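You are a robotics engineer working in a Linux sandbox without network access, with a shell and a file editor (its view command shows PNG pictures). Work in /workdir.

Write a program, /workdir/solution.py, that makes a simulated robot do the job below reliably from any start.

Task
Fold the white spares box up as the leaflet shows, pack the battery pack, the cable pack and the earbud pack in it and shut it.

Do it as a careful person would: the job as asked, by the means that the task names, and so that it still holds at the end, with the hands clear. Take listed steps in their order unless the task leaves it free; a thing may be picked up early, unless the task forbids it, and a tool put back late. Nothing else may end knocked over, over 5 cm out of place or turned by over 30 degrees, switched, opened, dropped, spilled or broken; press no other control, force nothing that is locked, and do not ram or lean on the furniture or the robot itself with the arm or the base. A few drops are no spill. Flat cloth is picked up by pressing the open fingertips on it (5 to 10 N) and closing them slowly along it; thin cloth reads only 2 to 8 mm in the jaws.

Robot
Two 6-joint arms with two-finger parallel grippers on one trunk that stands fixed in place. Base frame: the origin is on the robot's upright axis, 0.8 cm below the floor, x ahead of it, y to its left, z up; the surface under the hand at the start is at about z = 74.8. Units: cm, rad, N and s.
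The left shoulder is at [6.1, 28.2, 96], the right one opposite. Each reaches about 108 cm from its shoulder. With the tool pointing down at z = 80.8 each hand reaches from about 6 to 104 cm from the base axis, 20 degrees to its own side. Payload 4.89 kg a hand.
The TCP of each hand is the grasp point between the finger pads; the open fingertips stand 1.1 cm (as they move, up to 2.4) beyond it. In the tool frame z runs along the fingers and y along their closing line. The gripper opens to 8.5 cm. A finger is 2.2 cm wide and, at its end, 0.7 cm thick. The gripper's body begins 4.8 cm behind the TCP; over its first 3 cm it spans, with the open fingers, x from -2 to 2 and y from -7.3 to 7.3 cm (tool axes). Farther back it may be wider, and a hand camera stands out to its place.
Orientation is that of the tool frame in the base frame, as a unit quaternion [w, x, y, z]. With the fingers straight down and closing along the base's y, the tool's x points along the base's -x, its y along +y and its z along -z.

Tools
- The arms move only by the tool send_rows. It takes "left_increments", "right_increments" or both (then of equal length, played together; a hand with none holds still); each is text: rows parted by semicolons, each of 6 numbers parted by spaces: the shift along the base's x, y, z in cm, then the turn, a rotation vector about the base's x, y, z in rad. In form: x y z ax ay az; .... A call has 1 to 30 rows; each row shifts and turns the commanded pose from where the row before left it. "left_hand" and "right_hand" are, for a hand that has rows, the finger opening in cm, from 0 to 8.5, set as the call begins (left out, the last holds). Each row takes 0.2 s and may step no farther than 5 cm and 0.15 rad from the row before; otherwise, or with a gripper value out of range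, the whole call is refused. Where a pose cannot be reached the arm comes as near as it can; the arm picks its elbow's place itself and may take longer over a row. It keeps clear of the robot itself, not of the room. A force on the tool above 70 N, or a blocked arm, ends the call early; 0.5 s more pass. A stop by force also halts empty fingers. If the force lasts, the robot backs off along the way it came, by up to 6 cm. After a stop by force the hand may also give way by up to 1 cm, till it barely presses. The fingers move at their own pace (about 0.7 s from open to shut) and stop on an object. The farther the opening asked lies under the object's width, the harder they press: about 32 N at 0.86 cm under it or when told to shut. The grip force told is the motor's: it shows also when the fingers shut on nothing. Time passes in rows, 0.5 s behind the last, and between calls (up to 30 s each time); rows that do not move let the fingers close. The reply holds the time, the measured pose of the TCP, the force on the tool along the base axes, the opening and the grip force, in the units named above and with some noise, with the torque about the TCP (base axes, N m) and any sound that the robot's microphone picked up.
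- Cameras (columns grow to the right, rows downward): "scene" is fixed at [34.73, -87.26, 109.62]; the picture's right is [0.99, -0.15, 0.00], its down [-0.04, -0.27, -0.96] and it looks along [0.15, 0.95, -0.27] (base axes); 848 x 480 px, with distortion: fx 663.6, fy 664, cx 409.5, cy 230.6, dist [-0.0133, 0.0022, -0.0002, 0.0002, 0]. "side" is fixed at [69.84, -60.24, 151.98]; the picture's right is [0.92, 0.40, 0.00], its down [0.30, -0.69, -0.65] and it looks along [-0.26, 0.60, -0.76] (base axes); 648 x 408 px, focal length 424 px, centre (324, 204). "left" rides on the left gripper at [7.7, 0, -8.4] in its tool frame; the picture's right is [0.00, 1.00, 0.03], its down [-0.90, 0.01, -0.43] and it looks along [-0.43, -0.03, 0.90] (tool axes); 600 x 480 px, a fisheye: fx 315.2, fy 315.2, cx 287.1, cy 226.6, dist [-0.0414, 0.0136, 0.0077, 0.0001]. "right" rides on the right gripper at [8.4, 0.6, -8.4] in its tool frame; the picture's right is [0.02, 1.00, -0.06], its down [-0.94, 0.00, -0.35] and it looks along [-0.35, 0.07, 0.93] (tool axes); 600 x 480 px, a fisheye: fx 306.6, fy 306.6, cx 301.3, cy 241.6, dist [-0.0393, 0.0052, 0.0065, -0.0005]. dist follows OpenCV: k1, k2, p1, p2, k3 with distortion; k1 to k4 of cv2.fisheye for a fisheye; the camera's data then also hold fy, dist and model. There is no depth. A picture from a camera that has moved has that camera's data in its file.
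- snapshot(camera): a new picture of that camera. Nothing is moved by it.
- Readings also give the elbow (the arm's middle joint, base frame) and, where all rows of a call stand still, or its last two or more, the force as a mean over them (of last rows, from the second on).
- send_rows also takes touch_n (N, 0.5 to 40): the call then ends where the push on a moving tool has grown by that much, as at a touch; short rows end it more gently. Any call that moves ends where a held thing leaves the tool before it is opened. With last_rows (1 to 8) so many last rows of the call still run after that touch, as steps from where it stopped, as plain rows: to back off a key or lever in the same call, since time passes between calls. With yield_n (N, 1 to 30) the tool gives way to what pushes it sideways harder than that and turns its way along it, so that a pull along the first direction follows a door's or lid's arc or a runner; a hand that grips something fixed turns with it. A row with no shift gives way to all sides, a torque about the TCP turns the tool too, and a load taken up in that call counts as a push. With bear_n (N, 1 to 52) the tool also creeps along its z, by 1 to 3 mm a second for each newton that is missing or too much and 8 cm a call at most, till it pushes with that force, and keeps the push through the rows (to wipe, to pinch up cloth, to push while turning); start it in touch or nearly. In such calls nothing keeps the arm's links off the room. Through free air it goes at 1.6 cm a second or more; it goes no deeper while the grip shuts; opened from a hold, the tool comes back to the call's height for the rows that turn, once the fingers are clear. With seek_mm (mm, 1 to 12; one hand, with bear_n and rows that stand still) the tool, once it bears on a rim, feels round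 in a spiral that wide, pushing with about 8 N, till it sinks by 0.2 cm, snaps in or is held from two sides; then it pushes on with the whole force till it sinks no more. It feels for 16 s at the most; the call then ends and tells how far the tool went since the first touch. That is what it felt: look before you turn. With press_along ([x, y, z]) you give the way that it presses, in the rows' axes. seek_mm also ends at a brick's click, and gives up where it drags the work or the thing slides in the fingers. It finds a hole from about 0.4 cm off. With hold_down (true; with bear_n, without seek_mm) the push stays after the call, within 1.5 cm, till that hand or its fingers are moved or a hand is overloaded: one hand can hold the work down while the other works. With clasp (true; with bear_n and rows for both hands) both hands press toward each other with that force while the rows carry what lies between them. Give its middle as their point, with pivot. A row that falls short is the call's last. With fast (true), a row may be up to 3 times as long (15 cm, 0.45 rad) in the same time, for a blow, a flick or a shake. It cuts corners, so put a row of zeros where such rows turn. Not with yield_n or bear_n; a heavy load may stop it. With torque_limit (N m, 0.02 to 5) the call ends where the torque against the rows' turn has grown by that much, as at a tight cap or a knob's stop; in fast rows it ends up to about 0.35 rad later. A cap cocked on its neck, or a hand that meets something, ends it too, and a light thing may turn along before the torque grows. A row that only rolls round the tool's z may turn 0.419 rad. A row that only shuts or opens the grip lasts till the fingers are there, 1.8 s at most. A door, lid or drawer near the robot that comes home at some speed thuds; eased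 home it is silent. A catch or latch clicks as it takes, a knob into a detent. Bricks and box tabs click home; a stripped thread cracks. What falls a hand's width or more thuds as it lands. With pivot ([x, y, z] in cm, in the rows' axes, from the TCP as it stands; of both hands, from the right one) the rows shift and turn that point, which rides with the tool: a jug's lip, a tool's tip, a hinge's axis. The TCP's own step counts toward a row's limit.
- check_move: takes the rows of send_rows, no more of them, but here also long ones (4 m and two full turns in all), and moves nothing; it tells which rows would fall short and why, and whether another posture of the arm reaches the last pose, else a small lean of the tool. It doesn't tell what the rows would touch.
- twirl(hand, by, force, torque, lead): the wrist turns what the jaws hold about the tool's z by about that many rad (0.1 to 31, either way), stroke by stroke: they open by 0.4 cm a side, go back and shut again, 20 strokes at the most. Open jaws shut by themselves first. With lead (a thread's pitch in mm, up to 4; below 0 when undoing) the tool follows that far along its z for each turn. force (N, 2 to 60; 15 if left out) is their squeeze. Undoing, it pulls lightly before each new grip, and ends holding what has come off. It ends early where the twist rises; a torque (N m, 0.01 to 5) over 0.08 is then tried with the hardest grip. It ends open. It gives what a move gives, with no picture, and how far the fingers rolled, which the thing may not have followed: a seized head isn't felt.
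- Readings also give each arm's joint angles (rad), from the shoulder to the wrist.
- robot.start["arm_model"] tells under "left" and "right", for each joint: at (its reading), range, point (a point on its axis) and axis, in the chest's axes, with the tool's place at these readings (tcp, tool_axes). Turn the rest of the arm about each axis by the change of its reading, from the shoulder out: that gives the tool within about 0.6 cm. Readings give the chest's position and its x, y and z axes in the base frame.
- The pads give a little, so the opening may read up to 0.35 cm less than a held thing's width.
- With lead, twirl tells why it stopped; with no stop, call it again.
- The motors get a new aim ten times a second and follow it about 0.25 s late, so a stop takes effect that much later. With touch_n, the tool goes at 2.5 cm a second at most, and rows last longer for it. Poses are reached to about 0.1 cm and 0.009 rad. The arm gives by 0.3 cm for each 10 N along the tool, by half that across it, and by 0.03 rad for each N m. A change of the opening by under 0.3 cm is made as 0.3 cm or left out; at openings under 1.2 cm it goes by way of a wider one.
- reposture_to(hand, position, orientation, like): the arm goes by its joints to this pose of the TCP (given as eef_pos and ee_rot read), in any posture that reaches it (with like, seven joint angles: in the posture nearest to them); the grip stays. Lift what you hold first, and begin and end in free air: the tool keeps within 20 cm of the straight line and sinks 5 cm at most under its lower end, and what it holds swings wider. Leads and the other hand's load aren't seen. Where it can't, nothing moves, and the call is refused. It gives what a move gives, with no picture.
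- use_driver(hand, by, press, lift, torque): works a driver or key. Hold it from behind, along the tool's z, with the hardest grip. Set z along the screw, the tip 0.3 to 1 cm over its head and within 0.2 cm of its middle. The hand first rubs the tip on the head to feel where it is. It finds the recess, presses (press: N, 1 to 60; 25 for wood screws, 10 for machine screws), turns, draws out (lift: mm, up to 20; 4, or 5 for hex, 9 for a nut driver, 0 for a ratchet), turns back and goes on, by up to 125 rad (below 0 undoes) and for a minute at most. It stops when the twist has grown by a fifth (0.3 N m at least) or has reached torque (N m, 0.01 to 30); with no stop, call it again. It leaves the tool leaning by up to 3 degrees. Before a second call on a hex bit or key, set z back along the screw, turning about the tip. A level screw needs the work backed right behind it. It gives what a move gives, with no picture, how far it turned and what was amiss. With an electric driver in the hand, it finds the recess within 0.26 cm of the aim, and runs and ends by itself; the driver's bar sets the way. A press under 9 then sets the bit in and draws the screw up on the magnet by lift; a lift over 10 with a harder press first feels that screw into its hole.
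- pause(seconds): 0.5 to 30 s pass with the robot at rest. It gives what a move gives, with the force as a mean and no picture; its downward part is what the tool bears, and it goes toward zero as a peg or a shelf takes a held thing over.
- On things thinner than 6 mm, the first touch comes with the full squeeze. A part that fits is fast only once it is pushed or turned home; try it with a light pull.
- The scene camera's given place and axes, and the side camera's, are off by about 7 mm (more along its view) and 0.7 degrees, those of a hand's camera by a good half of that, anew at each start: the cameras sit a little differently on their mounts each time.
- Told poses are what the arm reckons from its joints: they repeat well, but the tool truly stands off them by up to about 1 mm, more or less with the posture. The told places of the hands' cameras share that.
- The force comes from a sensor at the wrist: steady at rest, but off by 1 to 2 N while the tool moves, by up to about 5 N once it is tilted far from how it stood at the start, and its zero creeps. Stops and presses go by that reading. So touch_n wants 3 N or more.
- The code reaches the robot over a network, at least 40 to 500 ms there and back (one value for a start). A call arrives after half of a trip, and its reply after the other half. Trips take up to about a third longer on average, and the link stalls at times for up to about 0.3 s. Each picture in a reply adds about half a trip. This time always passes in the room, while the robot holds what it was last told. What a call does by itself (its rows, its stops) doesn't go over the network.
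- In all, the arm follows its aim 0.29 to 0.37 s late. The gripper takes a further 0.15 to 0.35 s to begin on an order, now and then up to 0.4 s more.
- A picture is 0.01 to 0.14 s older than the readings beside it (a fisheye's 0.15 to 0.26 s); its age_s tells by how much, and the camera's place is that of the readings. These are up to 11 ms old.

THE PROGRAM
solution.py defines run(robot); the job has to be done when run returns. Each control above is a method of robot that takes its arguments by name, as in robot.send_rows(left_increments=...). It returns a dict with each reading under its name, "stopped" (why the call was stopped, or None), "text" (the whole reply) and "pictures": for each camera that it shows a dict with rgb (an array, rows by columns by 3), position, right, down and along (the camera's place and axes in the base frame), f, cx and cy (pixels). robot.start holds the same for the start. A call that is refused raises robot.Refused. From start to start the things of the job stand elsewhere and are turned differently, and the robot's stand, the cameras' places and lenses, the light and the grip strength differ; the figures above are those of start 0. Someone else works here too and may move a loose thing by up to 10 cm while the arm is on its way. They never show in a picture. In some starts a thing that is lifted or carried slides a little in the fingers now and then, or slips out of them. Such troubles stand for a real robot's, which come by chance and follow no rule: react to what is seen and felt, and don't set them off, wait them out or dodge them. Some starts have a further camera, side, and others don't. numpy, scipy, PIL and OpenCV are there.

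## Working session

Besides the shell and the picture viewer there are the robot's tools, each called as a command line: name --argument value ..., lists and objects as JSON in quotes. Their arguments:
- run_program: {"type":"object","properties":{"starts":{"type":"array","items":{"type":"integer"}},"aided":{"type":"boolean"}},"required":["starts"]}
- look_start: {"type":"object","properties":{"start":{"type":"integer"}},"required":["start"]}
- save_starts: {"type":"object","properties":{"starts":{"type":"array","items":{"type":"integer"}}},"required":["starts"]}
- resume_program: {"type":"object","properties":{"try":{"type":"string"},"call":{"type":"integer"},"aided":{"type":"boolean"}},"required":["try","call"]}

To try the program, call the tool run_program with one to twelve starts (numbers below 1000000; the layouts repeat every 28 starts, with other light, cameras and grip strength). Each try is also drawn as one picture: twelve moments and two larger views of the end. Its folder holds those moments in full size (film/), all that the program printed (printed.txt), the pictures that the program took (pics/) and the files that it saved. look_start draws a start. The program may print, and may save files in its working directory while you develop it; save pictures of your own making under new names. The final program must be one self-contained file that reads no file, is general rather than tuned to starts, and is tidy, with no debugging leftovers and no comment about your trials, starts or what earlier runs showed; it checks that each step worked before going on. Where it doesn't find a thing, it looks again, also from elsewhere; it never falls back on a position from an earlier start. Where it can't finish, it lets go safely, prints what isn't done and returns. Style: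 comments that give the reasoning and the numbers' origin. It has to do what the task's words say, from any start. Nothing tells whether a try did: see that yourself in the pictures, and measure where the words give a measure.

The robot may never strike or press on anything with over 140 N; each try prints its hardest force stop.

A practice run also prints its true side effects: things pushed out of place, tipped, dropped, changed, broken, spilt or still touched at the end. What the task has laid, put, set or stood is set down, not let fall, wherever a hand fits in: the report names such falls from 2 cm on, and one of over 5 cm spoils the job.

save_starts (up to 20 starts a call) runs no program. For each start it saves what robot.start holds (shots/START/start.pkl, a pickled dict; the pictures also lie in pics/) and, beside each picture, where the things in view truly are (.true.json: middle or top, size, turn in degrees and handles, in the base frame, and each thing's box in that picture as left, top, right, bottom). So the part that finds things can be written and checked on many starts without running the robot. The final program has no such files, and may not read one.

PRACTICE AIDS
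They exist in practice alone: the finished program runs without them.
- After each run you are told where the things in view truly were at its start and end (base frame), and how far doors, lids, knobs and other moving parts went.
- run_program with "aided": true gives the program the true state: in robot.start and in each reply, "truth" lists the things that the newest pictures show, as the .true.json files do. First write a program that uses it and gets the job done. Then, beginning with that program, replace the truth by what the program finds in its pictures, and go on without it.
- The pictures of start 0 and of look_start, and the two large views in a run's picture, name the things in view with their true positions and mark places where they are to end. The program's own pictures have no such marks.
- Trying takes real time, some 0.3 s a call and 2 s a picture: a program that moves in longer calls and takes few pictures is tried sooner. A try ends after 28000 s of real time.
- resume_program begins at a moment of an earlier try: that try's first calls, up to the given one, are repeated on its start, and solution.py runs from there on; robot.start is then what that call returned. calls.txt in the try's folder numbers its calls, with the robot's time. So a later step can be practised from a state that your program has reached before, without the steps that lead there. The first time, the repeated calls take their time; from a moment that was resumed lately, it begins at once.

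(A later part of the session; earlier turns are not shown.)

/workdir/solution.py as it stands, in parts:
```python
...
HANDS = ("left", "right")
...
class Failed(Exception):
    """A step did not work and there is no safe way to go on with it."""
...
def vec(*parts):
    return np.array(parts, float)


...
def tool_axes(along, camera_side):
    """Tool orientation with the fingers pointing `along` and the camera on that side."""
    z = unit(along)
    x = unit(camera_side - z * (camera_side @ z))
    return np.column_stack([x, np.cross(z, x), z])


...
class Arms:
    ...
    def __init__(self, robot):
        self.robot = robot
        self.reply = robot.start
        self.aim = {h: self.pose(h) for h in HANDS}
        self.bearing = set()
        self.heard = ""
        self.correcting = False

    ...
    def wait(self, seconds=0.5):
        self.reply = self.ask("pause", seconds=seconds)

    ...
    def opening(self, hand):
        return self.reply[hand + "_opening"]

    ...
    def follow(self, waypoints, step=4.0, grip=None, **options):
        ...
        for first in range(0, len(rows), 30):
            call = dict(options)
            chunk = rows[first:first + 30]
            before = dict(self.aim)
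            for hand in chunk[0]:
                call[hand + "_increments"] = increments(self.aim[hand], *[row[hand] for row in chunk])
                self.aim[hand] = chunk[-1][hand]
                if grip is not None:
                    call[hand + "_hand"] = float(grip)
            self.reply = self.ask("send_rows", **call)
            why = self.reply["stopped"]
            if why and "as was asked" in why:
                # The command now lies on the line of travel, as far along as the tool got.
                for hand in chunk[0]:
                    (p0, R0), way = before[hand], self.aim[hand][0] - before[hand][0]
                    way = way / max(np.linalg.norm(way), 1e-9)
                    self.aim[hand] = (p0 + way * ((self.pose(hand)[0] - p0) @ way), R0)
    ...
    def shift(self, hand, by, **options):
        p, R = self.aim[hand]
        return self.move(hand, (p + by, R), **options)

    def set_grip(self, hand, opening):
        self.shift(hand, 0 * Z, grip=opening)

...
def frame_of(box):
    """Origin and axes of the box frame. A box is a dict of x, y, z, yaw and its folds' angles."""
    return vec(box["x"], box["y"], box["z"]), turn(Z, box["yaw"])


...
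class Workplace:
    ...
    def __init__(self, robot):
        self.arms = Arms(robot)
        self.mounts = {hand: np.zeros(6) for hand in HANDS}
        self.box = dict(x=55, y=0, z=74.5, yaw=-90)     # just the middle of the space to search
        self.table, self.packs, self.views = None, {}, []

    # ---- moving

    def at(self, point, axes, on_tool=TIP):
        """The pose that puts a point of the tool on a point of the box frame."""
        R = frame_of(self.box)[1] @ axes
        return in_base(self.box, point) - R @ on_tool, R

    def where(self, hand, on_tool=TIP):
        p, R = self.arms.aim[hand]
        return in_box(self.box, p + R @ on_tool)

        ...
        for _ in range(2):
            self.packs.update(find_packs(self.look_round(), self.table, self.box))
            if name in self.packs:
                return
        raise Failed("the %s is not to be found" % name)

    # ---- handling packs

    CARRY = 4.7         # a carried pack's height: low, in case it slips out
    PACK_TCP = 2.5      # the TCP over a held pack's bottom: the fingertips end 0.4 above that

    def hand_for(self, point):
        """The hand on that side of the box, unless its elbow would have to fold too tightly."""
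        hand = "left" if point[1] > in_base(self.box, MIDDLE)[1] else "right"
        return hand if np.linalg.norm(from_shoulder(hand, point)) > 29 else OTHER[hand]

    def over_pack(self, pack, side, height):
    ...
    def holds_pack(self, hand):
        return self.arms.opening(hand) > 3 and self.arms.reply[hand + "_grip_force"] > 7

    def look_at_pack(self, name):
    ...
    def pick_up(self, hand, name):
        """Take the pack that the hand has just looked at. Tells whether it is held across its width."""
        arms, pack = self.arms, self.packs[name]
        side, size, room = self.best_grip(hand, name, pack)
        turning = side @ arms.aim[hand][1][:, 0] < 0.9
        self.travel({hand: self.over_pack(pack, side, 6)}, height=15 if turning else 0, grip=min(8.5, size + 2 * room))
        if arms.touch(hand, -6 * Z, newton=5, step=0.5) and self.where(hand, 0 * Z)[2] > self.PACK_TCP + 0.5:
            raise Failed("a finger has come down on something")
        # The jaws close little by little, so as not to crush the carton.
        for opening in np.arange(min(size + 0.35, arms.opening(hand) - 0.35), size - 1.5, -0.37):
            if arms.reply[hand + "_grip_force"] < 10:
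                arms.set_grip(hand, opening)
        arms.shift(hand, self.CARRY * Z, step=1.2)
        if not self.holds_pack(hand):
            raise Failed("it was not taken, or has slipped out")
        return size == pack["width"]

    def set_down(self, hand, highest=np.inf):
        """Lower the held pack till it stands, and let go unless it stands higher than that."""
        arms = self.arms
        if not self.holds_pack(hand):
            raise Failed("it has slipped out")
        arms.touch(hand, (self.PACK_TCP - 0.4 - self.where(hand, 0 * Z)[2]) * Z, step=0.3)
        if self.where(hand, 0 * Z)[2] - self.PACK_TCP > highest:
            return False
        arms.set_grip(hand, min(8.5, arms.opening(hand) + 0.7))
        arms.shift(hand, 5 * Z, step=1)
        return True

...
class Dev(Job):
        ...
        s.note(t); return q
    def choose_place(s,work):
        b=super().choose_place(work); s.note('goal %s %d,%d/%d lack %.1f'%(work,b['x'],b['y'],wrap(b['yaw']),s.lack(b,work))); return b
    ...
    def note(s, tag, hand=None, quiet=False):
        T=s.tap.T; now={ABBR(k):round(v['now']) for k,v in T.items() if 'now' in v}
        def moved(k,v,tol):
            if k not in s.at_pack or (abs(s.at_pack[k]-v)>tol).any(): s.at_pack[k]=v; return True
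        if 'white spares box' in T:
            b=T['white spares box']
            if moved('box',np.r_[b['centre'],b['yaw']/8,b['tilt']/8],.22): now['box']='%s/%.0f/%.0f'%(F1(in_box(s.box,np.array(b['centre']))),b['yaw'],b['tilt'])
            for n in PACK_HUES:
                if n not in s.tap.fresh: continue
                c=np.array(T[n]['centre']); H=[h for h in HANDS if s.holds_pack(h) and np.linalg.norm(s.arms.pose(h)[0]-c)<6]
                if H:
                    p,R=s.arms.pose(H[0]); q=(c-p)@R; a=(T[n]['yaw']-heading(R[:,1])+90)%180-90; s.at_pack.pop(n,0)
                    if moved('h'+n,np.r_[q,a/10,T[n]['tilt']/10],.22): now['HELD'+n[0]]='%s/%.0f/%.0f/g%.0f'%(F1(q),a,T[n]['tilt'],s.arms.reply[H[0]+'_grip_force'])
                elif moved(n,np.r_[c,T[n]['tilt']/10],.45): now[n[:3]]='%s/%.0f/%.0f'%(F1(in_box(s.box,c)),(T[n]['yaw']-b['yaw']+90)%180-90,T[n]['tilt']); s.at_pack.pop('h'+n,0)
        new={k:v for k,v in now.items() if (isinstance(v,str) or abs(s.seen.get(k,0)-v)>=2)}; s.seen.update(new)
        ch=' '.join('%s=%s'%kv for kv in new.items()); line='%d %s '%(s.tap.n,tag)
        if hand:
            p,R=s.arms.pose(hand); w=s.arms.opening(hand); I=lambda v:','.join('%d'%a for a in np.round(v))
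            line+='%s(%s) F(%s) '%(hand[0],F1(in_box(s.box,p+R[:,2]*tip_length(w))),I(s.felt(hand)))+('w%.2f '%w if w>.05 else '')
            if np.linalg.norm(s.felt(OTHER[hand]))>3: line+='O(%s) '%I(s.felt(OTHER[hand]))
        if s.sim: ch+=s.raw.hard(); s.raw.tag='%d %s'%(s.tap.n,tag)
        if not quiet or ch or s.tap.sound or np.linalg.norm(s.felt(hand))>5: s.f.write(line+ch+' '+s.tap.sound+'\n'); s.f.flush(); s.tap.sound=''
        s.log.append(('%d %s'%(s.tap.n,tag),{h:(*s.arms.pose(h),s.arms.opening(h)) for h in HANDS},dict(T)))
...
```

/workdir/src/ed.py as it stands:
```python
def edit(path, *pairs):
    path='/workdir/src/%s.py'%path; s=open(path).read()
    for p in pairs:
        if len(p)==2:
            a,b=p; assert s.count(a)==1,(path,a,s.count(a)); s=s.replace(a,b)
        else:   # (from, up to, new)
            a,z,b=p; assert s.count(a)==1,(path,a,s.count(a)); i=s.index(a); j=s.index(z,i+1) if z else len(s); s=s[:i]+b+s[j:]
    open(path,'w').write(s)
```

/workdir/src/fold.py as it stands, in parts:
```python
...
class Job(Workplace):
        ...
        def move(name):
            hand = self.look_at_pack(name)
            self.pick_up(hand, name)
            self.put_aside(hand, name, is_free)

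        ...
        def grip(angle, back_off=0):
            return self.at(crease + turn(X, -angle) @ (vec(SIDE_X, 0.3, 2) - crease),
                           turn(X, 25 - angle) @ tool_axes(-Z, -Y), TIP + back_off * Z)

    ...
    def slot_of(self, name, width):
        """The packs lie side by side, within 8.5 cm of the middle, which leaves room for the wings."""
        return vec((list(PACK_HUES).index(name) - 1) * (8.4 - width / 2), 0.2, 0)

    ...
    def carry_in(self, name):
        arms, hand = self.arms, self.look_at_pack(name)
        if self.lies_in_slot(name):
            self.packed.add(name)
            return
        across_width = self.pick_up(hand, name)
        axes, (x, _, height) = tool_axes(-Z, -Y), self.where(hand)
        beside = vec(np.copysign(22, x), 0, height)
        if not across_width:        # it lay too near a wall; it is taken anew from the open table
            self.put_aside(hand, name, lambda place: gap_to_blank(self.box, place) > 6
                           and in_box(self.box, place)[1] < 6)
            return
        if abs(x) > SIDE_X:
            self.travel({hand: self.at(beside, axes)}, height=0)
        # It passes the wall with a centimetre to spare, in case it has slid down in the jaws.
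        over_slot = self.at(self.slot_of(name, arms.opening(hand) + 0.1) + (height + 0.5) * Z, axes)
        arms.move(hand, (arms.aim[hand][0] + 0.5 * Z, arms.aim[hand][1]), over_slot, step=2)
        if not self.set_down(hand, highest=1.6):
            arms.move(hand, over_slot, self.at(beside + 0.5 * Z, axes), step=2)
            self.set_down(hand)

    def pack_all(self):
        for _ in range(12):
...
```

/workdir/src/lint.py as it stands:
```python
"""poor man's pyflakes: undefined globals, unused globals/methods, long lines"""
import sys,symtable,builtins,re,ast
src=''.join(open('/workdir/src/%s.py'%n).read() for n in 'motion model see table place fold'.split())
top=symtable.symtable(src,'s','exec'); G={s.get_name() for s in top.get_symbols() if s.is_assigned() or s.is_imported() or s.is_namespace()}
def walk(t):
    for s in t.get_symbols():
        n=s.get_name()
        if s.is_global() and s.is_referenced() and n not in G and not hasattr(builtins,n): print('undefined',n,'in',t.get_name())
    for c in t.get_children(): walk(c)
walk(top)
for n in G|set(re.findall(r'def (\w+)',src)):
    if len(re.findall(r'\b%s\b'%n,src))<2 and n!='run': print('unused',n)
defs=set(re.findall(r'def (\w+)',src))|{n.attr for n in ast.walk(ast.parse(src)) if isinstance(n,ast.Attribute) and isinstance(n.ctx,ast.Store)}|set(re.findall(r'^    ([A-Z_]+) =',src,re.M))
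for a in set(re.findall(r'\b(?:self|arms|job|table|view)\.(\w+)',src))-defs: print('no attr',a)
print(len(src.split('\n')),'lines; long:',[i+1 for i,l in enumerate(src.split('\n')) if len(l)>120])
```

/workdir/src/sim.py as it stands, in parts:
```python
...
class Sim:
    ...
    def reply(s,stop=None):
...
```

run_program --starts '[16,7,14,12]' --aided true

```text
start 16: the program ran to its end; ended at 1089 s after 519 calls; force stops 0; side effects: none; picture: runs/039_start16/film.png
truly, at the start (base frame, cm): white spares box middle [71.1, -1.9, 73.6], turned -69.0 degrees; battery pack middle [82.1, 28.5, 74.3], turned 164.0 degrees; white spares box inside top [71.3, -1.8, 73.8], turned -69.0 degrees; cable pack middle [83.8, -27.3, 74.3], turned -52.0 degrees; earbud pack middle [66.1, 24.1, 74.3], turned 52.0 degrees; white spares box right front ear middle [68.3, -16.0, 73.6], turned to 0.0 degrees (shut 90.0, open 0.0); white spares box inner wall middle [59.8, -6.3, 73.6], turned to -0.0 degrees (shut 90.0, open 0.0); white spares box wall top middle [61.9, -5.5, 73.6], turned to -0.0 degrees (shut 90.0, open 0.0); white spares box right side middle [75.5, -13.2, 73.6], turned to 0.0 degrees (shut 90.0, open 0.0); white spares box front wall middle [64.0, -4.7, 73.6], turned to -0.0 degrees (shut 90.0, open 0.0); white spares box left side middle [66.7, 9.4, 73.6], turned to 0.0 degrees (shut 90.0, open 0.0); white spares box left back ear middle [73.8, 12.1, 73.6], turned to 0.0 degrees (shut 90.0, open 0.0); white spares box right back ear middle [82.5, -10.4, 73.6], turned to 0.0 degrees (shut 90.0, open 0.0); white spares box left front ear middle [59.5, 6.6, 73.6], turned to 0.0 degrees (shut 90.0, open 0.0); white spares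 box left lid wing middle [81.0, 13.9, 73.6], turned to 0.0 degrees (shut 90.0, open 0.0); white spares box back wall middle [78.2, 0.9, 73.6], turned to -0.0 degrees (shut 90.0, open 0.0)
truly, at the end (base frame, cm): white spares box middle [65.7, -6.2, 73.6], turned -81.0 degrees; battery pack middle [64.8, -0.1, 74.6], turned 100.0 degrees; white spares box inside top [65.9, -6.2, 73.8], turned -81.0 degrees; cable pack middle [66.0, -6.1, 74.6], turned -81.0 degrees; earbud pack middle [67.0, -12.3, 74.6], turned 99.0 degrees; white spares box right lid wing middle [67.8, -15.6, 76.1], turned to 95.3 degrees (shut 90.0, open 0.0); white spares box right side middle [67.4, -16.3, 75.6], turned to 90.0 degrees (shut 90.0, open 0.0); white spares box left lid wing middle [64.6, 3.3, 76.1], turned to 95.6 degrees (shut 90.0, open 0.0); white spares box left back ear middle [69.7, 2.4, 75.6], turned to 89.3 degrees (shut 90.0, open 0.0); white spares box right back ear middle [72.3, -13.2, 75.6], turned to 89.3 degrees (shut 90.0, open 0.0); white spares box left side middle [64.1, 3.8, 75.6], turned to 90.1 degrees (shut 90.0, open 0.0); white spares box right front ear middle [61.7, -14.7, 75.6], turned to 89.5 degrees (shut 90.0, open 0.0); white spares box lid middle [66.4, -6.1, 77.5], turned to 94.1 degrees (shut 90.0, open 0.0); white spares box wall top middle [60.4, -7.1, 77.6], turned to 88.0 degrees (shut 90.0, open 0.0); white spares box left front ear middle [59.2, 0.5, 75.6], turned to 89.5 degrees (shut 90.0, open 0.0); white spares box back wall middle [71.4, -5.3, 75.6], turned to 86.8 degrees (shut 90.0, open 0.0)
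truly, parts that move: white spares box right front ear turns from 90 (shut) to 0 (open) degrees: 0 at the start, -78.1 to 154.4 on the way, 89.5 at the end; white spares box inner wall turns from 90 (shut) to 0 (open) degrees: -0 at the start, -0.3 to 108.4 on the way, 91 at the end; white spares box wall top turns from 90 (shut) to 0 (open) degrees: -0 at the start, -0.6 to 98.1 on the way, 88 at the end; white spares box right side turns from 90 (shut) to 0 (open) degrees: 0 at the start, 0 to 160.6 on the way, 90 at the end; white spares box front wall turns from 90 (shut) to 0 (open) degrees: -0 at the start, -0 to 90.6 on the way, 89.2 at the end; white spares box left side turns from 90 (shut) to 0 (open) degrees: 0 at the start, 0 to 161 on the way, 90.1 at the end; white spares box left back ear turns from 90 (shut) to 0 (open) degrees: 0 at the start, -78.9 to 169.8 on the way, 89.3 at the end; white spares box right back ear turns from 90 (shut) to 0 (open) degrees: 0 at the start, -78.1 to 169.3 on the way, 89.3 at the end
Trouble with the cable pack: it was not taken, or has slipped out

start 7: the program ran to its end; ended at 1033 s after 495 calls; force stops 0; side effects: none; picture: runs/039_start7/film.png
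truly, at the start (base frame, cm): white spares box middle [38.3, 4.3, 74.9], turned -130.0 degrees; battery pack middle [45.6, 26.5, 75.6], turned 119.0 degrees; white spares box inside top [38.4, 4.2, 75.0], turned -130.0 degrees; cable pack middle [54.9, 19.3, 75.5], turned -83.0 degrees; earbud pack middle [34.4, -26.5, 75.5], turned 18.0 degrees; white spares box lid flap middle [54.6, -9.5, 74.9], turned to 0.0 degrees (shut 90.0, open 0.0); leaflet middle [76.9, -12.9, 88.0], turned -88.0 degrees; white spares box lid middle [49.5, -5.2, 74.9], turned to -0.0 degrees (shut 90.0, open 0.0); white spares box right lid wing middle [42.5, -13.8, 74.9], turned to 0.0 degrees (shut 90.0, open 0.0); white spares box left lid wing middle [56.9, 3.1, 74.9], turned to 0.0 degrees (shut 90.0, open 0.0); white spares box back wall middle [44.1, -0.6, 74.9], turned to -0.0 degrees (shut 90.0, open 0.0); white spares box right back ear middle [36.2, -9.8, 74.9], turned to 0.0 degrees (shut 90.0, open 0.0); white spares box left back ear middle [51.9, 8.6, 74.9], turned to 0.0 degrees (shut 90.0, open 0.0); white spares box right side middle [30.4, -4.9, 74.9], turned to 0.0 degrees (shut 90.0, open 0.0); white spares box left side middle [46.1, 13.6, 74.9], turned to 0.0 degrees (shut 90.0, open 0.0); white spares box left front ear middle [40.2, 18.6, 74.9], turned to 0.0 degrees (shut 90.0, open 0.0)
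truly, at the end (base frame, cm): white spares box middle [40.0, -3.3, 74.9], turned -110.0 degrees; battery pack middle [42.1, 2.6, 75.9], turned 71.0 degrees; white spares box inside top [40.2, -3.3, 75.0], turned -110.0 degrees; cable pack middle [40.3, -2.8, 75.8], turned -109.0 degrees; earbud pack middle [38.3, -8.9, 75.8], turned 70.0 degrees; white spares box left lid wing middle [43.7, 5.6, 77.3], turned to 96.1 degrees (shut 90.0, open 0.0); white spares box left side middle [43.5, 6.3, 76.8], turned to 90.1 degrees (shut 90.0, open 0.0); white spares box right back ear middle [42.3, -12.5, 76.8], turned to 89.3 degrees (shut 90.0, open 0.0); white spares box left front ear middle [37.7, 5.8, 76.8], turned to 89.5 degrees (shut 90.0, open 0.0); white spares box left back ear middle [47.8, 2.3, 76.8], turned to 89.3 degrees (shut 90.0, open 0.0); white spares box right lid wing middle [37.2, -12.4, 77.3], turned to 96.2 degrees (shut 90.0, open 0.0); white spares box lid middle [40.7, -3.5, 78.7], turned to 93.6 degrees (shut 90.0, open 0.0); white spares box right side middle [36.5, -12.8, 76.8], turned to 90.2 degrees (shut 90.0, open 0.0); white spares box wall top middle [35.0, -1.4, 78.8], turned to 88.4 degrees (shut 90.0, open 0.0); white spares box lid flap middle [35.8, -1.7, 77.2], turned to 85.6 degrees (shut 90.0, open 0.0); white spares box back wall middle [45.4, -5.2, 76.8], turned to 86.8 degrees (shut 90.0, open 0.0)
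truly, parts that move: white spares box lid flap turns from 90 (shut) to 0 (open) degrees: 0 at the start, 0 to 105.5 on the way, 85.6 at the end; white spares box lid turns from 90 (shut) to 0 (open) degrees: -0 at the start, -0.1 to 93.6 on the way, 93.6 at the end; white spares box right lid wing turns from 90 (shut) to 0 (open) degrees: 0 at the start, 0 to 172 on the way, 96.2 at the end; white spares box left lid wing turns from 90 (shut) to 0 (open) degrees: 0 at the start, 0 to 172 on the way, 96.1 at the end; white spares box back wall turns from 90 (shut) to 0 (open) degrees: -0 at the start, -0 to 91.3 on the way, 86.8 at the end; white spares box right back ear turns from 90 (shut) to 0 (open) degrees: 0 at the start, -78.9 to 169.3 on the way, 89.3 at the end; white spares box left back ear turns from 90 (shut) to 0 (open) degrees: 0 at the start, -78.9 to 169 on the way, 89.3 at the end; white spares box right side turns from 90 (shut) to 0 (open) degrees: 0 at the start, 0 to 161.3 on the way, 90.2 at the end
Trouble with the battery pack: it has slipped out
Trouble with the cable pack: it was not taken, or has slipped out

start 14: the program ran to its end; ended at 1013 s after 490 calls; force stops 0; side effects: none; picture: runs/039_start14/film.png
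truly, at the start (base frame, cm): white spares box middle [38.0, -14.5, 73.3], turned -99.0 degrees; battery pack middle [43.3, -34.5, 73.9], turned 68.0 degrees; white spares box inside top [38.2, -14.6, 73.4], turned -99.0 degrees; cable pack middle [38.0, 10.6, 73.9], turned -132.0 degrees; earbud pack middle [67.9, 12.6, 73.9], turned 162.0 degrees; white spares box right lid wing middle [51.0, -28.0, 73.3], turned to 0.0 degrees (shut 90.0, open 0.0); white spares box right back ear middle [43.5, -27.7, 73.3], turned to 0.0 degrees (shut 90.0, open 0.0); white spares box lid middle [52.6, -17.0, 73.3], turned to -0.0 degrees (shut 90.0, open 0.0); white spares box right side middle [36.0, -26.5, 73.3], turned to 0.0 degrees (shut 90.0, open 0.0); white spares box lid flap middle [59.1, -18.1, 73.3], turned to 0.0 degrees (shut 90.0, open 0.0); white spares box back wall middle [45.6, -15.8, 73.3], turned to -0.0 degrees (shut 90.0, open 0.0); white spares box left lid wing middle [54.6, -6.0, 73.3], turned to 0.0 degrees (shut 90.0, open 0.0); leaflet middle [81.5, -12.0, 86.4], turned -95.0 degrees; white spares box right front ear middle [28.4, -25.2, 73.3], turned to 0.0 degrees (shut 90.0, open 0.0); white spares box left back ear middle [47.5, -3.9, 73.3], turned to 0.0 degrees (shut 90.0, open 0.0); white spares box front wall middle [30.5, -13.3, 73.3], turned to -0.0 degrees (shut 90.0, open 0.0)
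truly, at the end (base frame, cm): white spares box middle [41.1, -2.9, 73.3], turned -96.0 degrees; battery pack middle [41.9, 3.4, 74.2], turned 84.0 degrees; white spares box inside top [41.2, -2.9, 73.4], turned -96.0 degrees; cable pack middle [41.2, -2.1, 74.2], turned -94.0 degrees; earbud pack middle [40.7, -8.7, 74.2], turned 84.0 degrees; white spares box left lid wing middle [42.5, 6.6, 75.7], turned to 96.0 degrees (shut 90.0, open 0.0); white spares box left side middle [42.1, 7.2, 75.2], turned to 90.2 degrees (shut 90.0, open 0.0); white spares box right lid wing middle [40.6, -12.4, 75.7], turned to 95.8 degrees (shut 90.0, open 0.0); white spares box right back ear middle [45.6, -11.3, 75.2], turned to 89.3 degrees (shut 90.0, open 0.0); white spares box left back ear middle [47.2, 4.5, 75.2], turned to 89.3 degrees (shut 90.0, open 0.0); white spares box right side middle [40.0, -13.0, 75.2], turned to 90.2 degrees (shut 90.0, open 0.0); white spares box left front ear middle [36.5, 5.4, 75.2], turned to 89.5 degrees (shut 90.0, open 0.0); white spares box lid middle [41.8, -2.9, 77.1], turned to 93.9 degrees (shut 90.0, open 0.0); white spares box right front ear middle [35.0, -10.0, 75.2], turned to 89.5 degrees (shut 90.0, open 0.0); white spares box wall top middle [35.7, -2.3, 77.2], turned to 89.4 degrees (shut 90.0, open 0.0); white spares box back wall middle [46.8, -3.4, 75.2], turned to 86.8 degrees (shut 90.0, open 0.0)
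truly, parts that move: white spares box right lid wing turns from 90 (shut) to 0 (open) degrees: 0 at the start, 0 to 172 on the way, 95.8 at the end; white spares box right back ear turns from 90 (shut) to 0 (open) degrees: 0 at the start, -78.9 to 170.7 on the way, 89.3 at the end; white spares box lid turns from 90 (shut) to 0 (open) degrees: -0 at the start, -0.1 to 93.9 on the way, 93.9 at the end; white spares box right side turns from 90 (shut) to 0 (open) degrees: 0 at the start, 0 to 161.1 on the way, 90.2 at the end; white spares box lid flap turns from 90 (shut) to 0 (open) degrees: 0 at the start, 0 to 105.5 on the way, 85.3 at the end; white spares box back wall turns from 90 (shut) to 0 (open) degrees: -0 at the start, -0 to 91 on the way, 86.8 at the end; white spares box left lid wing turns from 90 (shut) to 0 (open) degrees: 0 at the start, 0 to 172 on the way, 96 at the end; white spares box right front ear turns from 90 (shut) to 0 (open) degrees: 0 at the start, -78.9 to 157.2 on the way, 89.5 at the end

start 12: the program ran to its end; ended at 940 s after 487 calls; force stops 0; side effects: none; picture: runs/039_start12/film.png
truly, at the start (base frame, cm): white spares box middle [42.8, 12.2, 73.3], turned 106.0 degrees; battery pack middle [40.6, 42.8, 73.9], turned -158.0 degrees; white spares box inside top [42.7, 12.1, 73.5], turned 106.0 degrees; cable pack middle [60.9, 41.8, 74.0], turned 154.0 degrees; earbud pack middle [32.6, -14.2, 74.0], turned 95.0 degrees; leaflet middle [77.1, 6.2, 86.4], turned -87.0 degrees; white spares box left front ear middle [53.5, 2.6, 73.3], turned to 0.0 degrees (shut 90.0, open 0.0); white spares box left side middle [46.1, 0.5, 73.3], turned to 0.0 degrees (shut 90.0, open 0.0); white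 spares box inner wall middle [54.6, 15.4, 73.3], turned to 0.0 degrees (shut 90.0, open 0.0); white spares box left back ear middle [38.8, -1.5, 73.3], turned to 0.0 degrees (shut 90.0, open 0.0); white spares box wall top middle [52.4, 14.8, 73.3], turned to -0.0 degrees (shut 90.0, open 0.0); white spares box front wall middle [50.2, 14.2, 73.3], turned to -0.0 degrees (shut 90.0, open 0.0); white spares box right front ear middle [47.1, 25.9, 73.3], turned to 0.0 degrees (shut 90.0, open 0.0); white spares box left lid wing middle [31.4, -2.5, 73.3], turned to 0.0 degrees (shut 90.0, open 0.0); white spares box back wall middle [35.5, 10.1, 73.3], turned to -0.0 degrees (shut 90.0, open 0.0); white spares box right side middle [39.6, 23.8, 73.3], turned to 0.0 degrees (shut 90.0, open 0.0)
truly, at the end (base frame, cm): white spares box middle [41.2, 0.2, 73.3], turned -96.0 degrees; battery pack middle [42.1, 6.4, 74.2], turned 84.0 degrees; white spares box inside top [41.3, 0.2, 73.5], turned -96.0 degrees; cable pack middle [41.3, 0.4, 74.3], turned 85.0 degrees; earbud pack middle [40.7, -6.0, 74.3], turned 84.0 degrees; white spares box left lid wing middle [42.7, 9.7, 75.7], turned to 94.5 degrees (shut 90.0, open 0.0); white spares box left side middle [42.2, 10.3, 75.3], turned to 89.7 degrees (shut 90.0, open 0.0); white spares box right lid wing middle [40.6, -9.4, 75.7], turned to 94.8 degrees (shut 90.0, open 0.0); white spares box right back ear middle [45.7, -8.2, 75.3], turned to 89.3 degrees (shut 90.0, open 0.0); white spares box left back ear middle [47.3, 7.5, 75.3], turned to 89.2 degrees (shut 90.0, open 0.0); white spares box right side middle [40.1, -9.9, 75.3], turned to 90.0 degrees (shut 90.0, open 0.0); white spares box left front ear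 middle [36.7, 8.4, 75.3], turned to 89.5 degrees (shut 90.0, open 0.0); white spares box lid middle [41.9, 0.1, 77.1], turned to 94.4 degrees (shut 90.0, open 0.0); white spares box right front ear middle [35.0, -6.9, 75.3], turned to 89.5 degrees (shut 90.0, open 0.0); white spares box wall top middle [35.8, 0.8, 77.2], turned to 88.6 degrees (shut 90.0, open 0.0); white spares box back wall middle [46.9, -0.4, 75.3], turned to 86.8 degrees (shut 90.0, open 0.0)
truly, parts that move: white spares box left front ear turns from 90 (shut) to 0 (open) degrees: 0 at the start, -78.9 to 158.2 on the way, 89.5 at the end; white spares box left side turns from 90 (shut) to 0 (open) degrees: 0 at the start, 0 to 160.8 on the way, 89.7 at the end; white spares box inner wall turns from 90 (shut) to 0 (open) degrees: 0 at the start, 0 to 109.4 on the way, 90.3 at the end; white spares box left back ear turns from 90 (shut) to 0 (open) degrees: 0 at the start, -78.9 to 170.7 on the way, 89.2 at the end; white spares box wall top turns from 90 (shut) to 0 (open) degrees: -0 at the start, -0 to 98.3 on the way, 88.6 at the end; white spares box front wall turns from 90 (shut) to 0 (open) degrees: -0 at the start, -0 to 90.9 on the way, 89.2 at the end; white spares box right front ear turns from 90 (shut) to 0 (open) degrees: 0 at the start, -78.9 to 156.7 on the way, 89.5 at the end; white spares box left lid wing turns from 90 (shut) to 0 (open) degrees: 0 at the start, 0 to 172 on the way, 94.5 at the end
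```

```bash
cd /workdir && cp solution.py old/ctx6_039.py; grep -h -B8 -A1 "PRINT" runs/039_start7/log.txt runs/039_start16/log.txt | sed 's/O([^)]*) //' | cut -c1-170; grep -h -E "thud|STOP" runs/03[79]*/log.txt | grep -v "held thing" | cut -c1-150
```

```text
== 6 fold_lid_leaves done, call 330, 709 s
332 goal lid 40,-3/-109 lack 0.0  
341 pick_up l(-29.9,-5.3,0.8) F(1,0,0) w6.91  
342 pick_up l(-29.9,-5.3,0.3) F(1,0,0) w5.18  
343 pick_up l(-29.9,-5.3,0.3) F(2,-1,3) w4.99 HELDb=0.1,0.0,1.7/-1/0/g42 
344 pick_up l(-29.8,-5.4,5.0) F(1,1,-1) w4.99  
346 carry_in l(-9.0,0.3,5.4) F(2,0,0) w4.67 bat=-13.2,0.0,0.7/0/0  STOP stopped in row 9 (left hand): the held thing left the tool; the commanded pose is now the 
347 carry_in l(-5.8,0.2,5.5) F(0,0,-1) w4.86  
PRINT Trouble with the battery pack: it has slipped out
348 let_go l(-5.8,0.2,5.5) F(0,0,0) w4.86  
--
393 set_down l(-5.9,0.2,0.6) F(1,0,0) w5.70 bat=-6.2,0.1,1.0/0/0 
394 set_down l(-5.9,0.2,5.6) F(1,0,-1) w5.70  
399 look 0.89  err 0.0,-0.1,0.0/0.2  
406 pick_up l(-25.9,5.8,0.5) F(1,0,1) w6.21  
407 pick_up l(-25.9,5.8,0.1) F(1,0,1) w4.48  
408 pick_up l(-25.9,5.8,0.1) F(1,0,1) w4.19  
409 pick_up l(-25.9,5.8,0.1) F(1,0,1) w4.13 HELDc=-0.1,0.0,1.7/-0/0/g21 
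410 pick_up l(-25.9,5.8,4.8) F(1,0,0) w4.19 cab=-25.9,5.8,5.3/28/0 
PRINT Trouble with the cable pack: it was not taken, or has slipped out
411 let_go l(-25.9,5.8,5.0) F(1,-1,0) w5.06 cab=-25.9,5.9,0.6/28/0 
--
410 set_down l(-6.1,0.2,0.7) F(0,0,0) w5.24 bat=-6.3,0.3,0.9/0/0 
411 set_down l(-6.1,0.2,5.7) F(0,0,-2) w5.24  
418 look 0.82  err -0.1,-0.2,0.1/-0.2  
429 pick_up r(33.1,8.2,0.7) F(0,-1,1) w6.40  
430 pick_up r(33.1,8.2,0.3) F(0,0,1) w4.68  
431 pick_up r(33.1,8.2,0.3) F(0,-1,4) w4.44 HELDc=0.1,-0.1,1.8/0/0/g22 
432 pick_up r(33.0,8.1,4.9) F(0,-1,1) w4.36 cab=33.2,8.1,0.6/29/0  STOP stopped in row 4 (right hand): the held thing left the tool; the commanded pose is now the
433 pick_up r(33.1,8.1,4.9) F(0,0,1) w4.32  
PRINT Trouble with the cable pack: it was not taken, or has slipped out
434 let_go r(33.1,8.1,5.0) F(0,0,0) w5.04  
```

View /workdir/runs/039_start7/film.png

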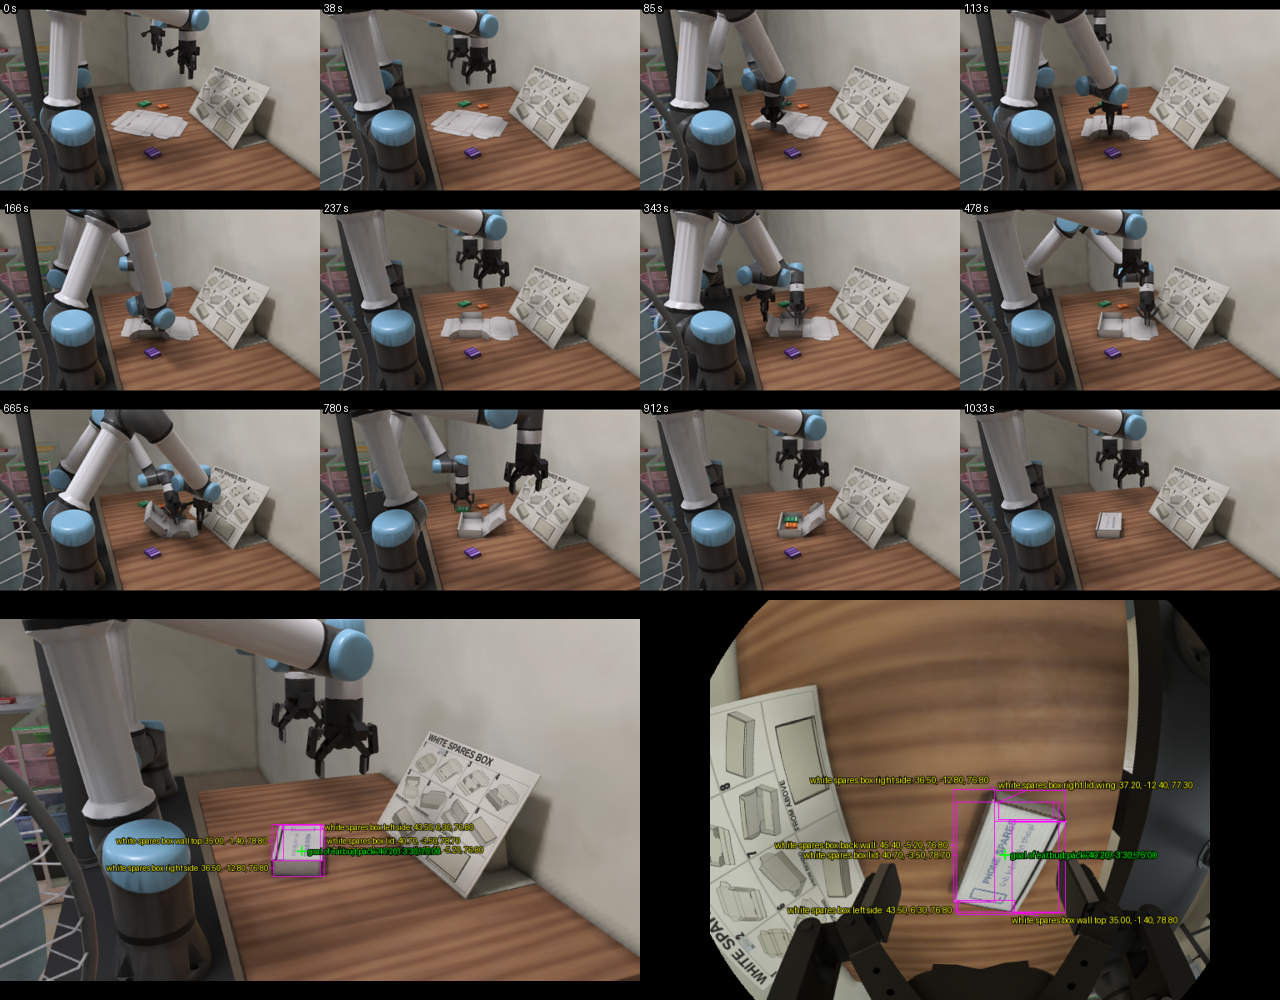

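```bash
cd /workdir/src && python3 - <<'E'
from ed import edit
edit('motion',
('''        self.bearing = set()
''','''        self.grip = {h: self.opening(h) for h in HANDS}
        self.bearing = set()
'''),
('''call[hand + "_hand"] = float(grip)''','''call[hand + "_hand"] = self.grip[hand] = float(grip)'''))
edit('place',
('''        self.table, self.packs, self.views = None, {}, []
''','''        self.table, self.packs, self.views = None, {}, []
        self.loads = {}         # for a hand that has taken a pack, that pack's size between the jaws
'''),
('''        return self.arms.opening(hand) > 3 and self.arms.reply[hand + "_grip_force"] > 7
''','''        """Slack jaws close little by little, so as not to crush a carton, till they press or prove empty."""
        arms = self.arms
        while hand in self.loads and arms.reply[hand + "_grip_force"] < 9:
            if arms.grip[hand] < self.loads[hand] - 1.3:
                del self.loads[hand]
            else:
                arms.set_grip(hand, min(arms.grip[hand], self.loads[hand] + 0.7) - 0.37)
        return hand in self.loads
'''),
('''        # The jaws close little by little''','''        return size ==''','''        self.loads[hand] = size
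        if not self.holds_pack(hand):
            raise Failed("it is no longer there")
        self.loads[hand] = arms.opening(hand) + 0.1     # the pads give a little
        arms.shift(hand, self.CARRY * Z, step=1.2)
        if not self.holds_pack(hand):
            raise Failed("it has slipped out")
'''),
('''        arms.set_grip(hand, min(8.5, arms.opening(hand) + 0.7))
''','''        arms.set_grip(hand, min(8.5, self.loads.pop(hand) + 0.6))
'''),
('''    CARRY = 4.7         # a carried pack's height: low, in case it slips out''','''    CARRY = 4.8         # a carried pack's height: just over the box's walls, in case it slips out'''))
edit('fold',
('''        # It passes the wall with''','''            self.set_down(hand)

''','''        over_slot = self.at(self.slot_of(name, width) + height * Z, axes)
        arms.move(hand, over_slot, step=2)
        if not self.set_down(hand, highest=1.6):
            arms.move(hand, over_slot, self.at(beside, axes), step=2)
'''),
('''        axes, (x, _, height) = tool_axes(-Z, -Y), self.where(hand)
''','''        axes, width, (x, _, height) = tool_axes(-Z, -Y), self.loads[hand], self.where(hand)
'''))
edit('aid',("if s.holds_pack(h) and","if h in s.loads and s.arms.reply[h+'_grip_force']>2 and"),
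("    def choose_place(s,work):","""    def pick_up(s,hand,name):
        r=super().pick_up(hand,name); D=globals().get('DROP',{})
        if D.get(name):
            x=D[name].pop(0); _,_,h=s.where(hand); A=tool_axes(-Z,-Y); s.arms.move(hand,s.at(vec(x,0,h),A),step=2); s.arms.set_grip(hand,s.loads[hand]+.5); s.arms.shift(hand,frame_of(s.box)[1]@vec(-np.sign(x)*3,0,0)); s.arms.wait(1); raise Failed('test drop')
        return r
    def choose_place(s,work):"""))
E
cd ..; sed -n '/def carry_in/,/def pack_all/p' src/fold.py; python3 src/lint.py; ./mk runs/039_start12/state6.pkl 8; echo 'DROP={"battery pack":[-10.6],"cable pack":[9.0],"earbud pack":[9.8]}' >> solution.py; grep "== 6" runs/039_start12/log.txt
```

```text
    def carry_in(self, name):
        arms, hand = self.arms, self.look_at_pack(name)
        if self.lies_in_slot(name):
            self.packed.add(name)
            return
        across_width = self.pick_up(hand, name)
        axes, width, (x, _, height) = tool_axes(-Z, -Y), self.loads[hand], self.where(hand)
        beside = vec(np.copysign(22, x), 0, height)
        if not across_width:        # it lay too near a wall; it is taken anew from the open table
            self.put_aside(hand, name, lambda place: gap_to_blank(self.box, place) > 6
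                           and in_box(self.box, place)[1] < 6)
            return
        if abs(x) > SIDE_X:
            self.travel({hand: self.at(beside, axes)}, height=0)
        over_slot = self.at(self.slot_of(name, width) + height * Z, axes)
        arms.move(hand, over_slot, step=2)
        if not self.set_down(hand, highest=1.6):
            arms.move(hand, over_slot, self.at(beside, axes), step=2)
            self.set_down(hand)

    def pack_all(self):
1450 lines; long: [922, 1049]
== 6 fold_lid_leaves done, call 366, 716 s
```

resume_program --try "039_start12" --call 366 --aided true

```text
start 12: the program ran to its end; ended at 1217 s after 343 calls; force stops 0; side effects: none; picture: runs/040_start12/film.png
truly, at the start (base frame, cm): white spares box middle [42.8, 12.2, 73.3], turned 106.0 degrees; battery pack middle [40.6, 42.8, 73.9], turned -158.0 degrees; white spares box inside top [42.7, 12.1, 73.5], turned 106.0 degrees; cable pack middle [60.9, 41.8, 74.0], turned 154.0 degrees; earbud pack middle [32.6, -14.2, 74.0], turned 95.0 degrees; leaflet middle [77.1, 6.2, 86.4], turned -87.0 degrees; white spares box left front ear middle [53.5, 2.6, 73.3], turned to 0.0 degrees (shut 90.0, open 0.0); white spares box left side middle [46.1, 0.5, 73.3], turned to 0.0 degrees (shut 90.0, open 0.0); white spares box inner wall middle [54.6, 15.4, 73.3], turned to 0.0 degrees (shut 90.0, open 0.0); white spares box left back ear middle [38.8, -1.5, 73.3], turned to 0.0 degrees (shut 90.0, open 0.0); white spares box wall top middle [52.4, 14.8, 73.3], turned to -0.0 degrees (shut 90.0, open 0.0); white spares box front wall middle [50.2, 14.2, 73.3], turned to -0.0 degrees (shut 90.0, open 0.0); white spares box right front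 ear middle [47.1, 25.9, 73.3], turned to 0.0 degrees (shut 90.0, open 0.0); white spares box left lid wing middle [31.4, -2.5, 73.3], turned to 0.0 degrees (shut 90.0, open 0.0); white spares box back wall middle [35.5, 10.1, 73.3], turned to -0.0 degrees (shut 90.0, open 0.0); white spares box right side middle [39.6, 23.8, 73.3], turned to 0.0 degrees (shut 90.0, open 0.0)
truly, at the end (base frame, cm): white spares box middle [39.5, 0.8, 73.3], turned -111.0 degrees; battery pack middle [42.7, 11.4, 75.4], turned 69.0 degrees; white spares box inside top [39.6, 0.8, 73.5], turned -111.0 degrees; cable pack middle [60.9, 41.8, 74.0], turned 154.0 degrees; earbud pack middle [32.8, -23.8, 74.0], turned 94.0 degrees; white spares box lid flap middle [55.1, -5.0, 83.7], turned to 52.6 degrees (shut 90.0, open 0.0); white spares box right lid wing middle [47.4, -12.3, 80.2], turned to 96.2 degrees (shut 90.0, open 0.0); white spares box left lid wing middle [54.1, 5.6, 80.2], turned to 95.9 degrees (shut 90.0, open 0.0); white spares box lid middle [51.4, -3.6, 79.0], turned to -0.1 degrees (shut 90.0, open 0.0)
truly, parts that move: white spares box left front ear turns from 90 (shut) to 0 (open) degrees: 0 at the start, -78.9 to 158.2 on the way, 89.5 at the end; white spares box left side turns from 90 (shut) to 0 (open) degrees: 0 at the start, 0 to 160.8 on the way, 89.8 at the end; white spares box inner wall turns from 90 (shut) to 0 (open) degrees: 0 at the start, 0 to 109.4 on the way, 90.4 at the end; white spares box left back ear turns from 90 (shut) to 0 (open) degrees: 0 at the start, -78.9 to 170.7 on the way, 86.8 at the end; white spares box wall top turns from 90 (shut) to 0 (open) degrees: -0 at the start, -0 to 98.3 on the way, 88.6 at the end;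 white spares box front wall turns from 90 (shut) to 0 (open) degrees: -0 at the start, -0 to 90.9 on the way, 89.2 at the end; white spares box right front ear turns from 90 (shut) to 0 (open) degrees: 0 at the start, -78.9 to 156.7 on the way, 89.5 at the end; white spares box left lid wing turns from 90 (shut) to 0 (open) degrees: 0 at the start, 0 to 172 on the way, 95.9 at the end
Trouble with the battery pack: test drop
Trouble with the battery pack: a finger has come down on something
Trouble with the battery pack: the battery pack is not to be found
Trouble with the battery pack: the battery pack is not to be found
Trouble with the battery pack: the battery pack is not where it was seen
Trouble with the battery pack: it is no longer there
Trouble with the battery pack: the battery pack is not to be found
Trouble with the battery pack: a finger has come down on something
Trouble with the battery pack: the battery pack is not to be found
Trouble with the battery pack: it is no longer there
Trouble with the battery pack: the battery pack is not to be found
FAILED the battery pack is not to be found
```

```bash
cd /workdir && grep -E "bat=|look |PRINT" runs/040_start12/log.txt | sed 's/O([^)]*) //' | cut -c1-130 | head -14; cat src/shots.py; python3 - <<'E'
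import sys; sys.path.insert(0,'src')
import os,cv2,numpy as np
P=sorted(os.listdir('runs/040_start12/pics')); P=[p for p in P if p.endswith('png')]; print(len(P),P[:14])
E
```

```text
368 goal lid 41,0/-95 lack 0.0 rlw=96 llw=96 lf=53 ls=90 rbe=87 rs=90 lbe=87 lfe=90 rfe=90 wt=89 box=0.1,0.2,0.0/-95/0 bat=-42.2,-
384 carry_in l(-10.6,0.1,5.2) F(0,0,-1) w5.12 bat=-11.4,0.2,2.1/0/90 
PRINT Trouble with the battery pack: test drop
400 look 0.82  err -0.1,-0.2,0.0/-0.5  
PRINT Trouble with the battery pack: a finger has come down on something
418 look 0.80  err -0.1,-0.2,0.0/-0.6  
PRINT Trouble with the battery pack: the battery pack is not to be found
471 look 0.81  err -0.1,-0.2,0.0/-0.5  
PRINT Trouble with the battery pack: the battery pack is not to be found
503 look 0.81  err -0.1,-0.2,0.0/-0.5  
PRINT Trouble with the battery pack: the battery pack is not where it was seen
538 look 0.80  err -0.1,-0.2,0.0/-0.5  
PRINT Trouble with the battery pack: it is no longer there
560 look 0.84  err -0.1,-0.1,0.0/-0.0  
"""helpers to replay the pictures of a dev run offline"""
import pickle,glob,sys
exec(''.join(open('/workdir/src/%s.py'%n).read() for n in ('motion','model','see','table','place')))
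TRUE=lambda n:{'flap':'lid flap'}.get(n,n.replace('wing','lid wing'))
def load(run):
    d='/workdir/runs/'+run; S=pickle.load(open(d+'/shots.pkl','rb'))
    F=sorted(f for f in glob.glob(d+'/pics/*.png') if f.endswith(('left.png','right.png')))[-len(S):]; out=[]
    for (n,hand,pic,tool,op,mount,box,T),f in zip(S,F):
        assert hand in f
        v=View(hand,{**pic,'rgb':cv2.imread(f)[...,::-1]},tool,op,mount); v.n,v.box,v.T,v.file=n,box,T,f
        b=T.get('white spares box')
        if b:
            t={k:T[TRUE(k)]['now'] if TRUE(k) in T else box.get(k,0) for k in PANELS if k!='floor'}
            c=np.array(b['centre'])-turn(Z,b['yaw'])@(WALL_Y*(Y+swing(-Y,Z,b['tilt'])))
            t.update(x=c[0],y=c[1],z=box['z'],yaw=b['yaw'],floor=b['tilt']); t['back wall']-=b['tilt']; v.true=t
        out.append(v)
    return out
def overlay(v,box,k=2,edges=True,pad=15):
    px=v.project(card_rims(box)); lo=np.maximum(px.min((0,1))-pad,0).astype(int); hi=(px.max((0,1))+pad).astype(int)
    im=cv2.resize(np.ascontiguousarray(v.picture['rgb'][lo[1]:hi[1],lo[0]:hi[0],::-1]),None,fx=k,fy=k,interpolation=cv2.INTER_CUBIC)
    if edges:
        which,nor,found,clear=find_edges(v,box,4)
        for p,n,f,c in zip(px[which],nor,found,clear):
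            cv2.circle(im,tuple(((p-lo+.5)*k).astype(int)),1,(0,160,0) if c and abs((p-f)@n)<2 else (0,0,255),-1)
    return im
def sheet(ims,cols=2,path='/workdir/v/a.png'):
    h,w=np.max([i.shape[:2] for i in ims],0); ims=[cv2.copyMakeBorder(i,0,h-i.shape[0],0,w-i.shape[1],0) for i in ims]; cols=min(cols,len(ims)); ims+=[ims[0]*0]*(-len(ims)%cols)
    cv2.imwrite(path,np.vstack([np.hstack(ims[i:i+cols]) for i in range(0,len(ims),cols)]))
92 ['416_right.png', '428_left.png', '451_left.png', '452_right.png', '457_left.png', '469_left.png', '470_right.png', '476_left.png', '481_left.png', '485_left.png', '486_right.png', '491_left.png', '492_right.png', '497_left.png']
```

```bash
cd /workdir && python3 - <<'E'
import cv2,numpy as np
ims=[cv2.imread('runs/040_start12/pics/%s.png'%n) for n in ('428_left','469_left')]
cv2.imwrite('v/a.png',np.hstack(ims))
E
```

```text
(no output)
```

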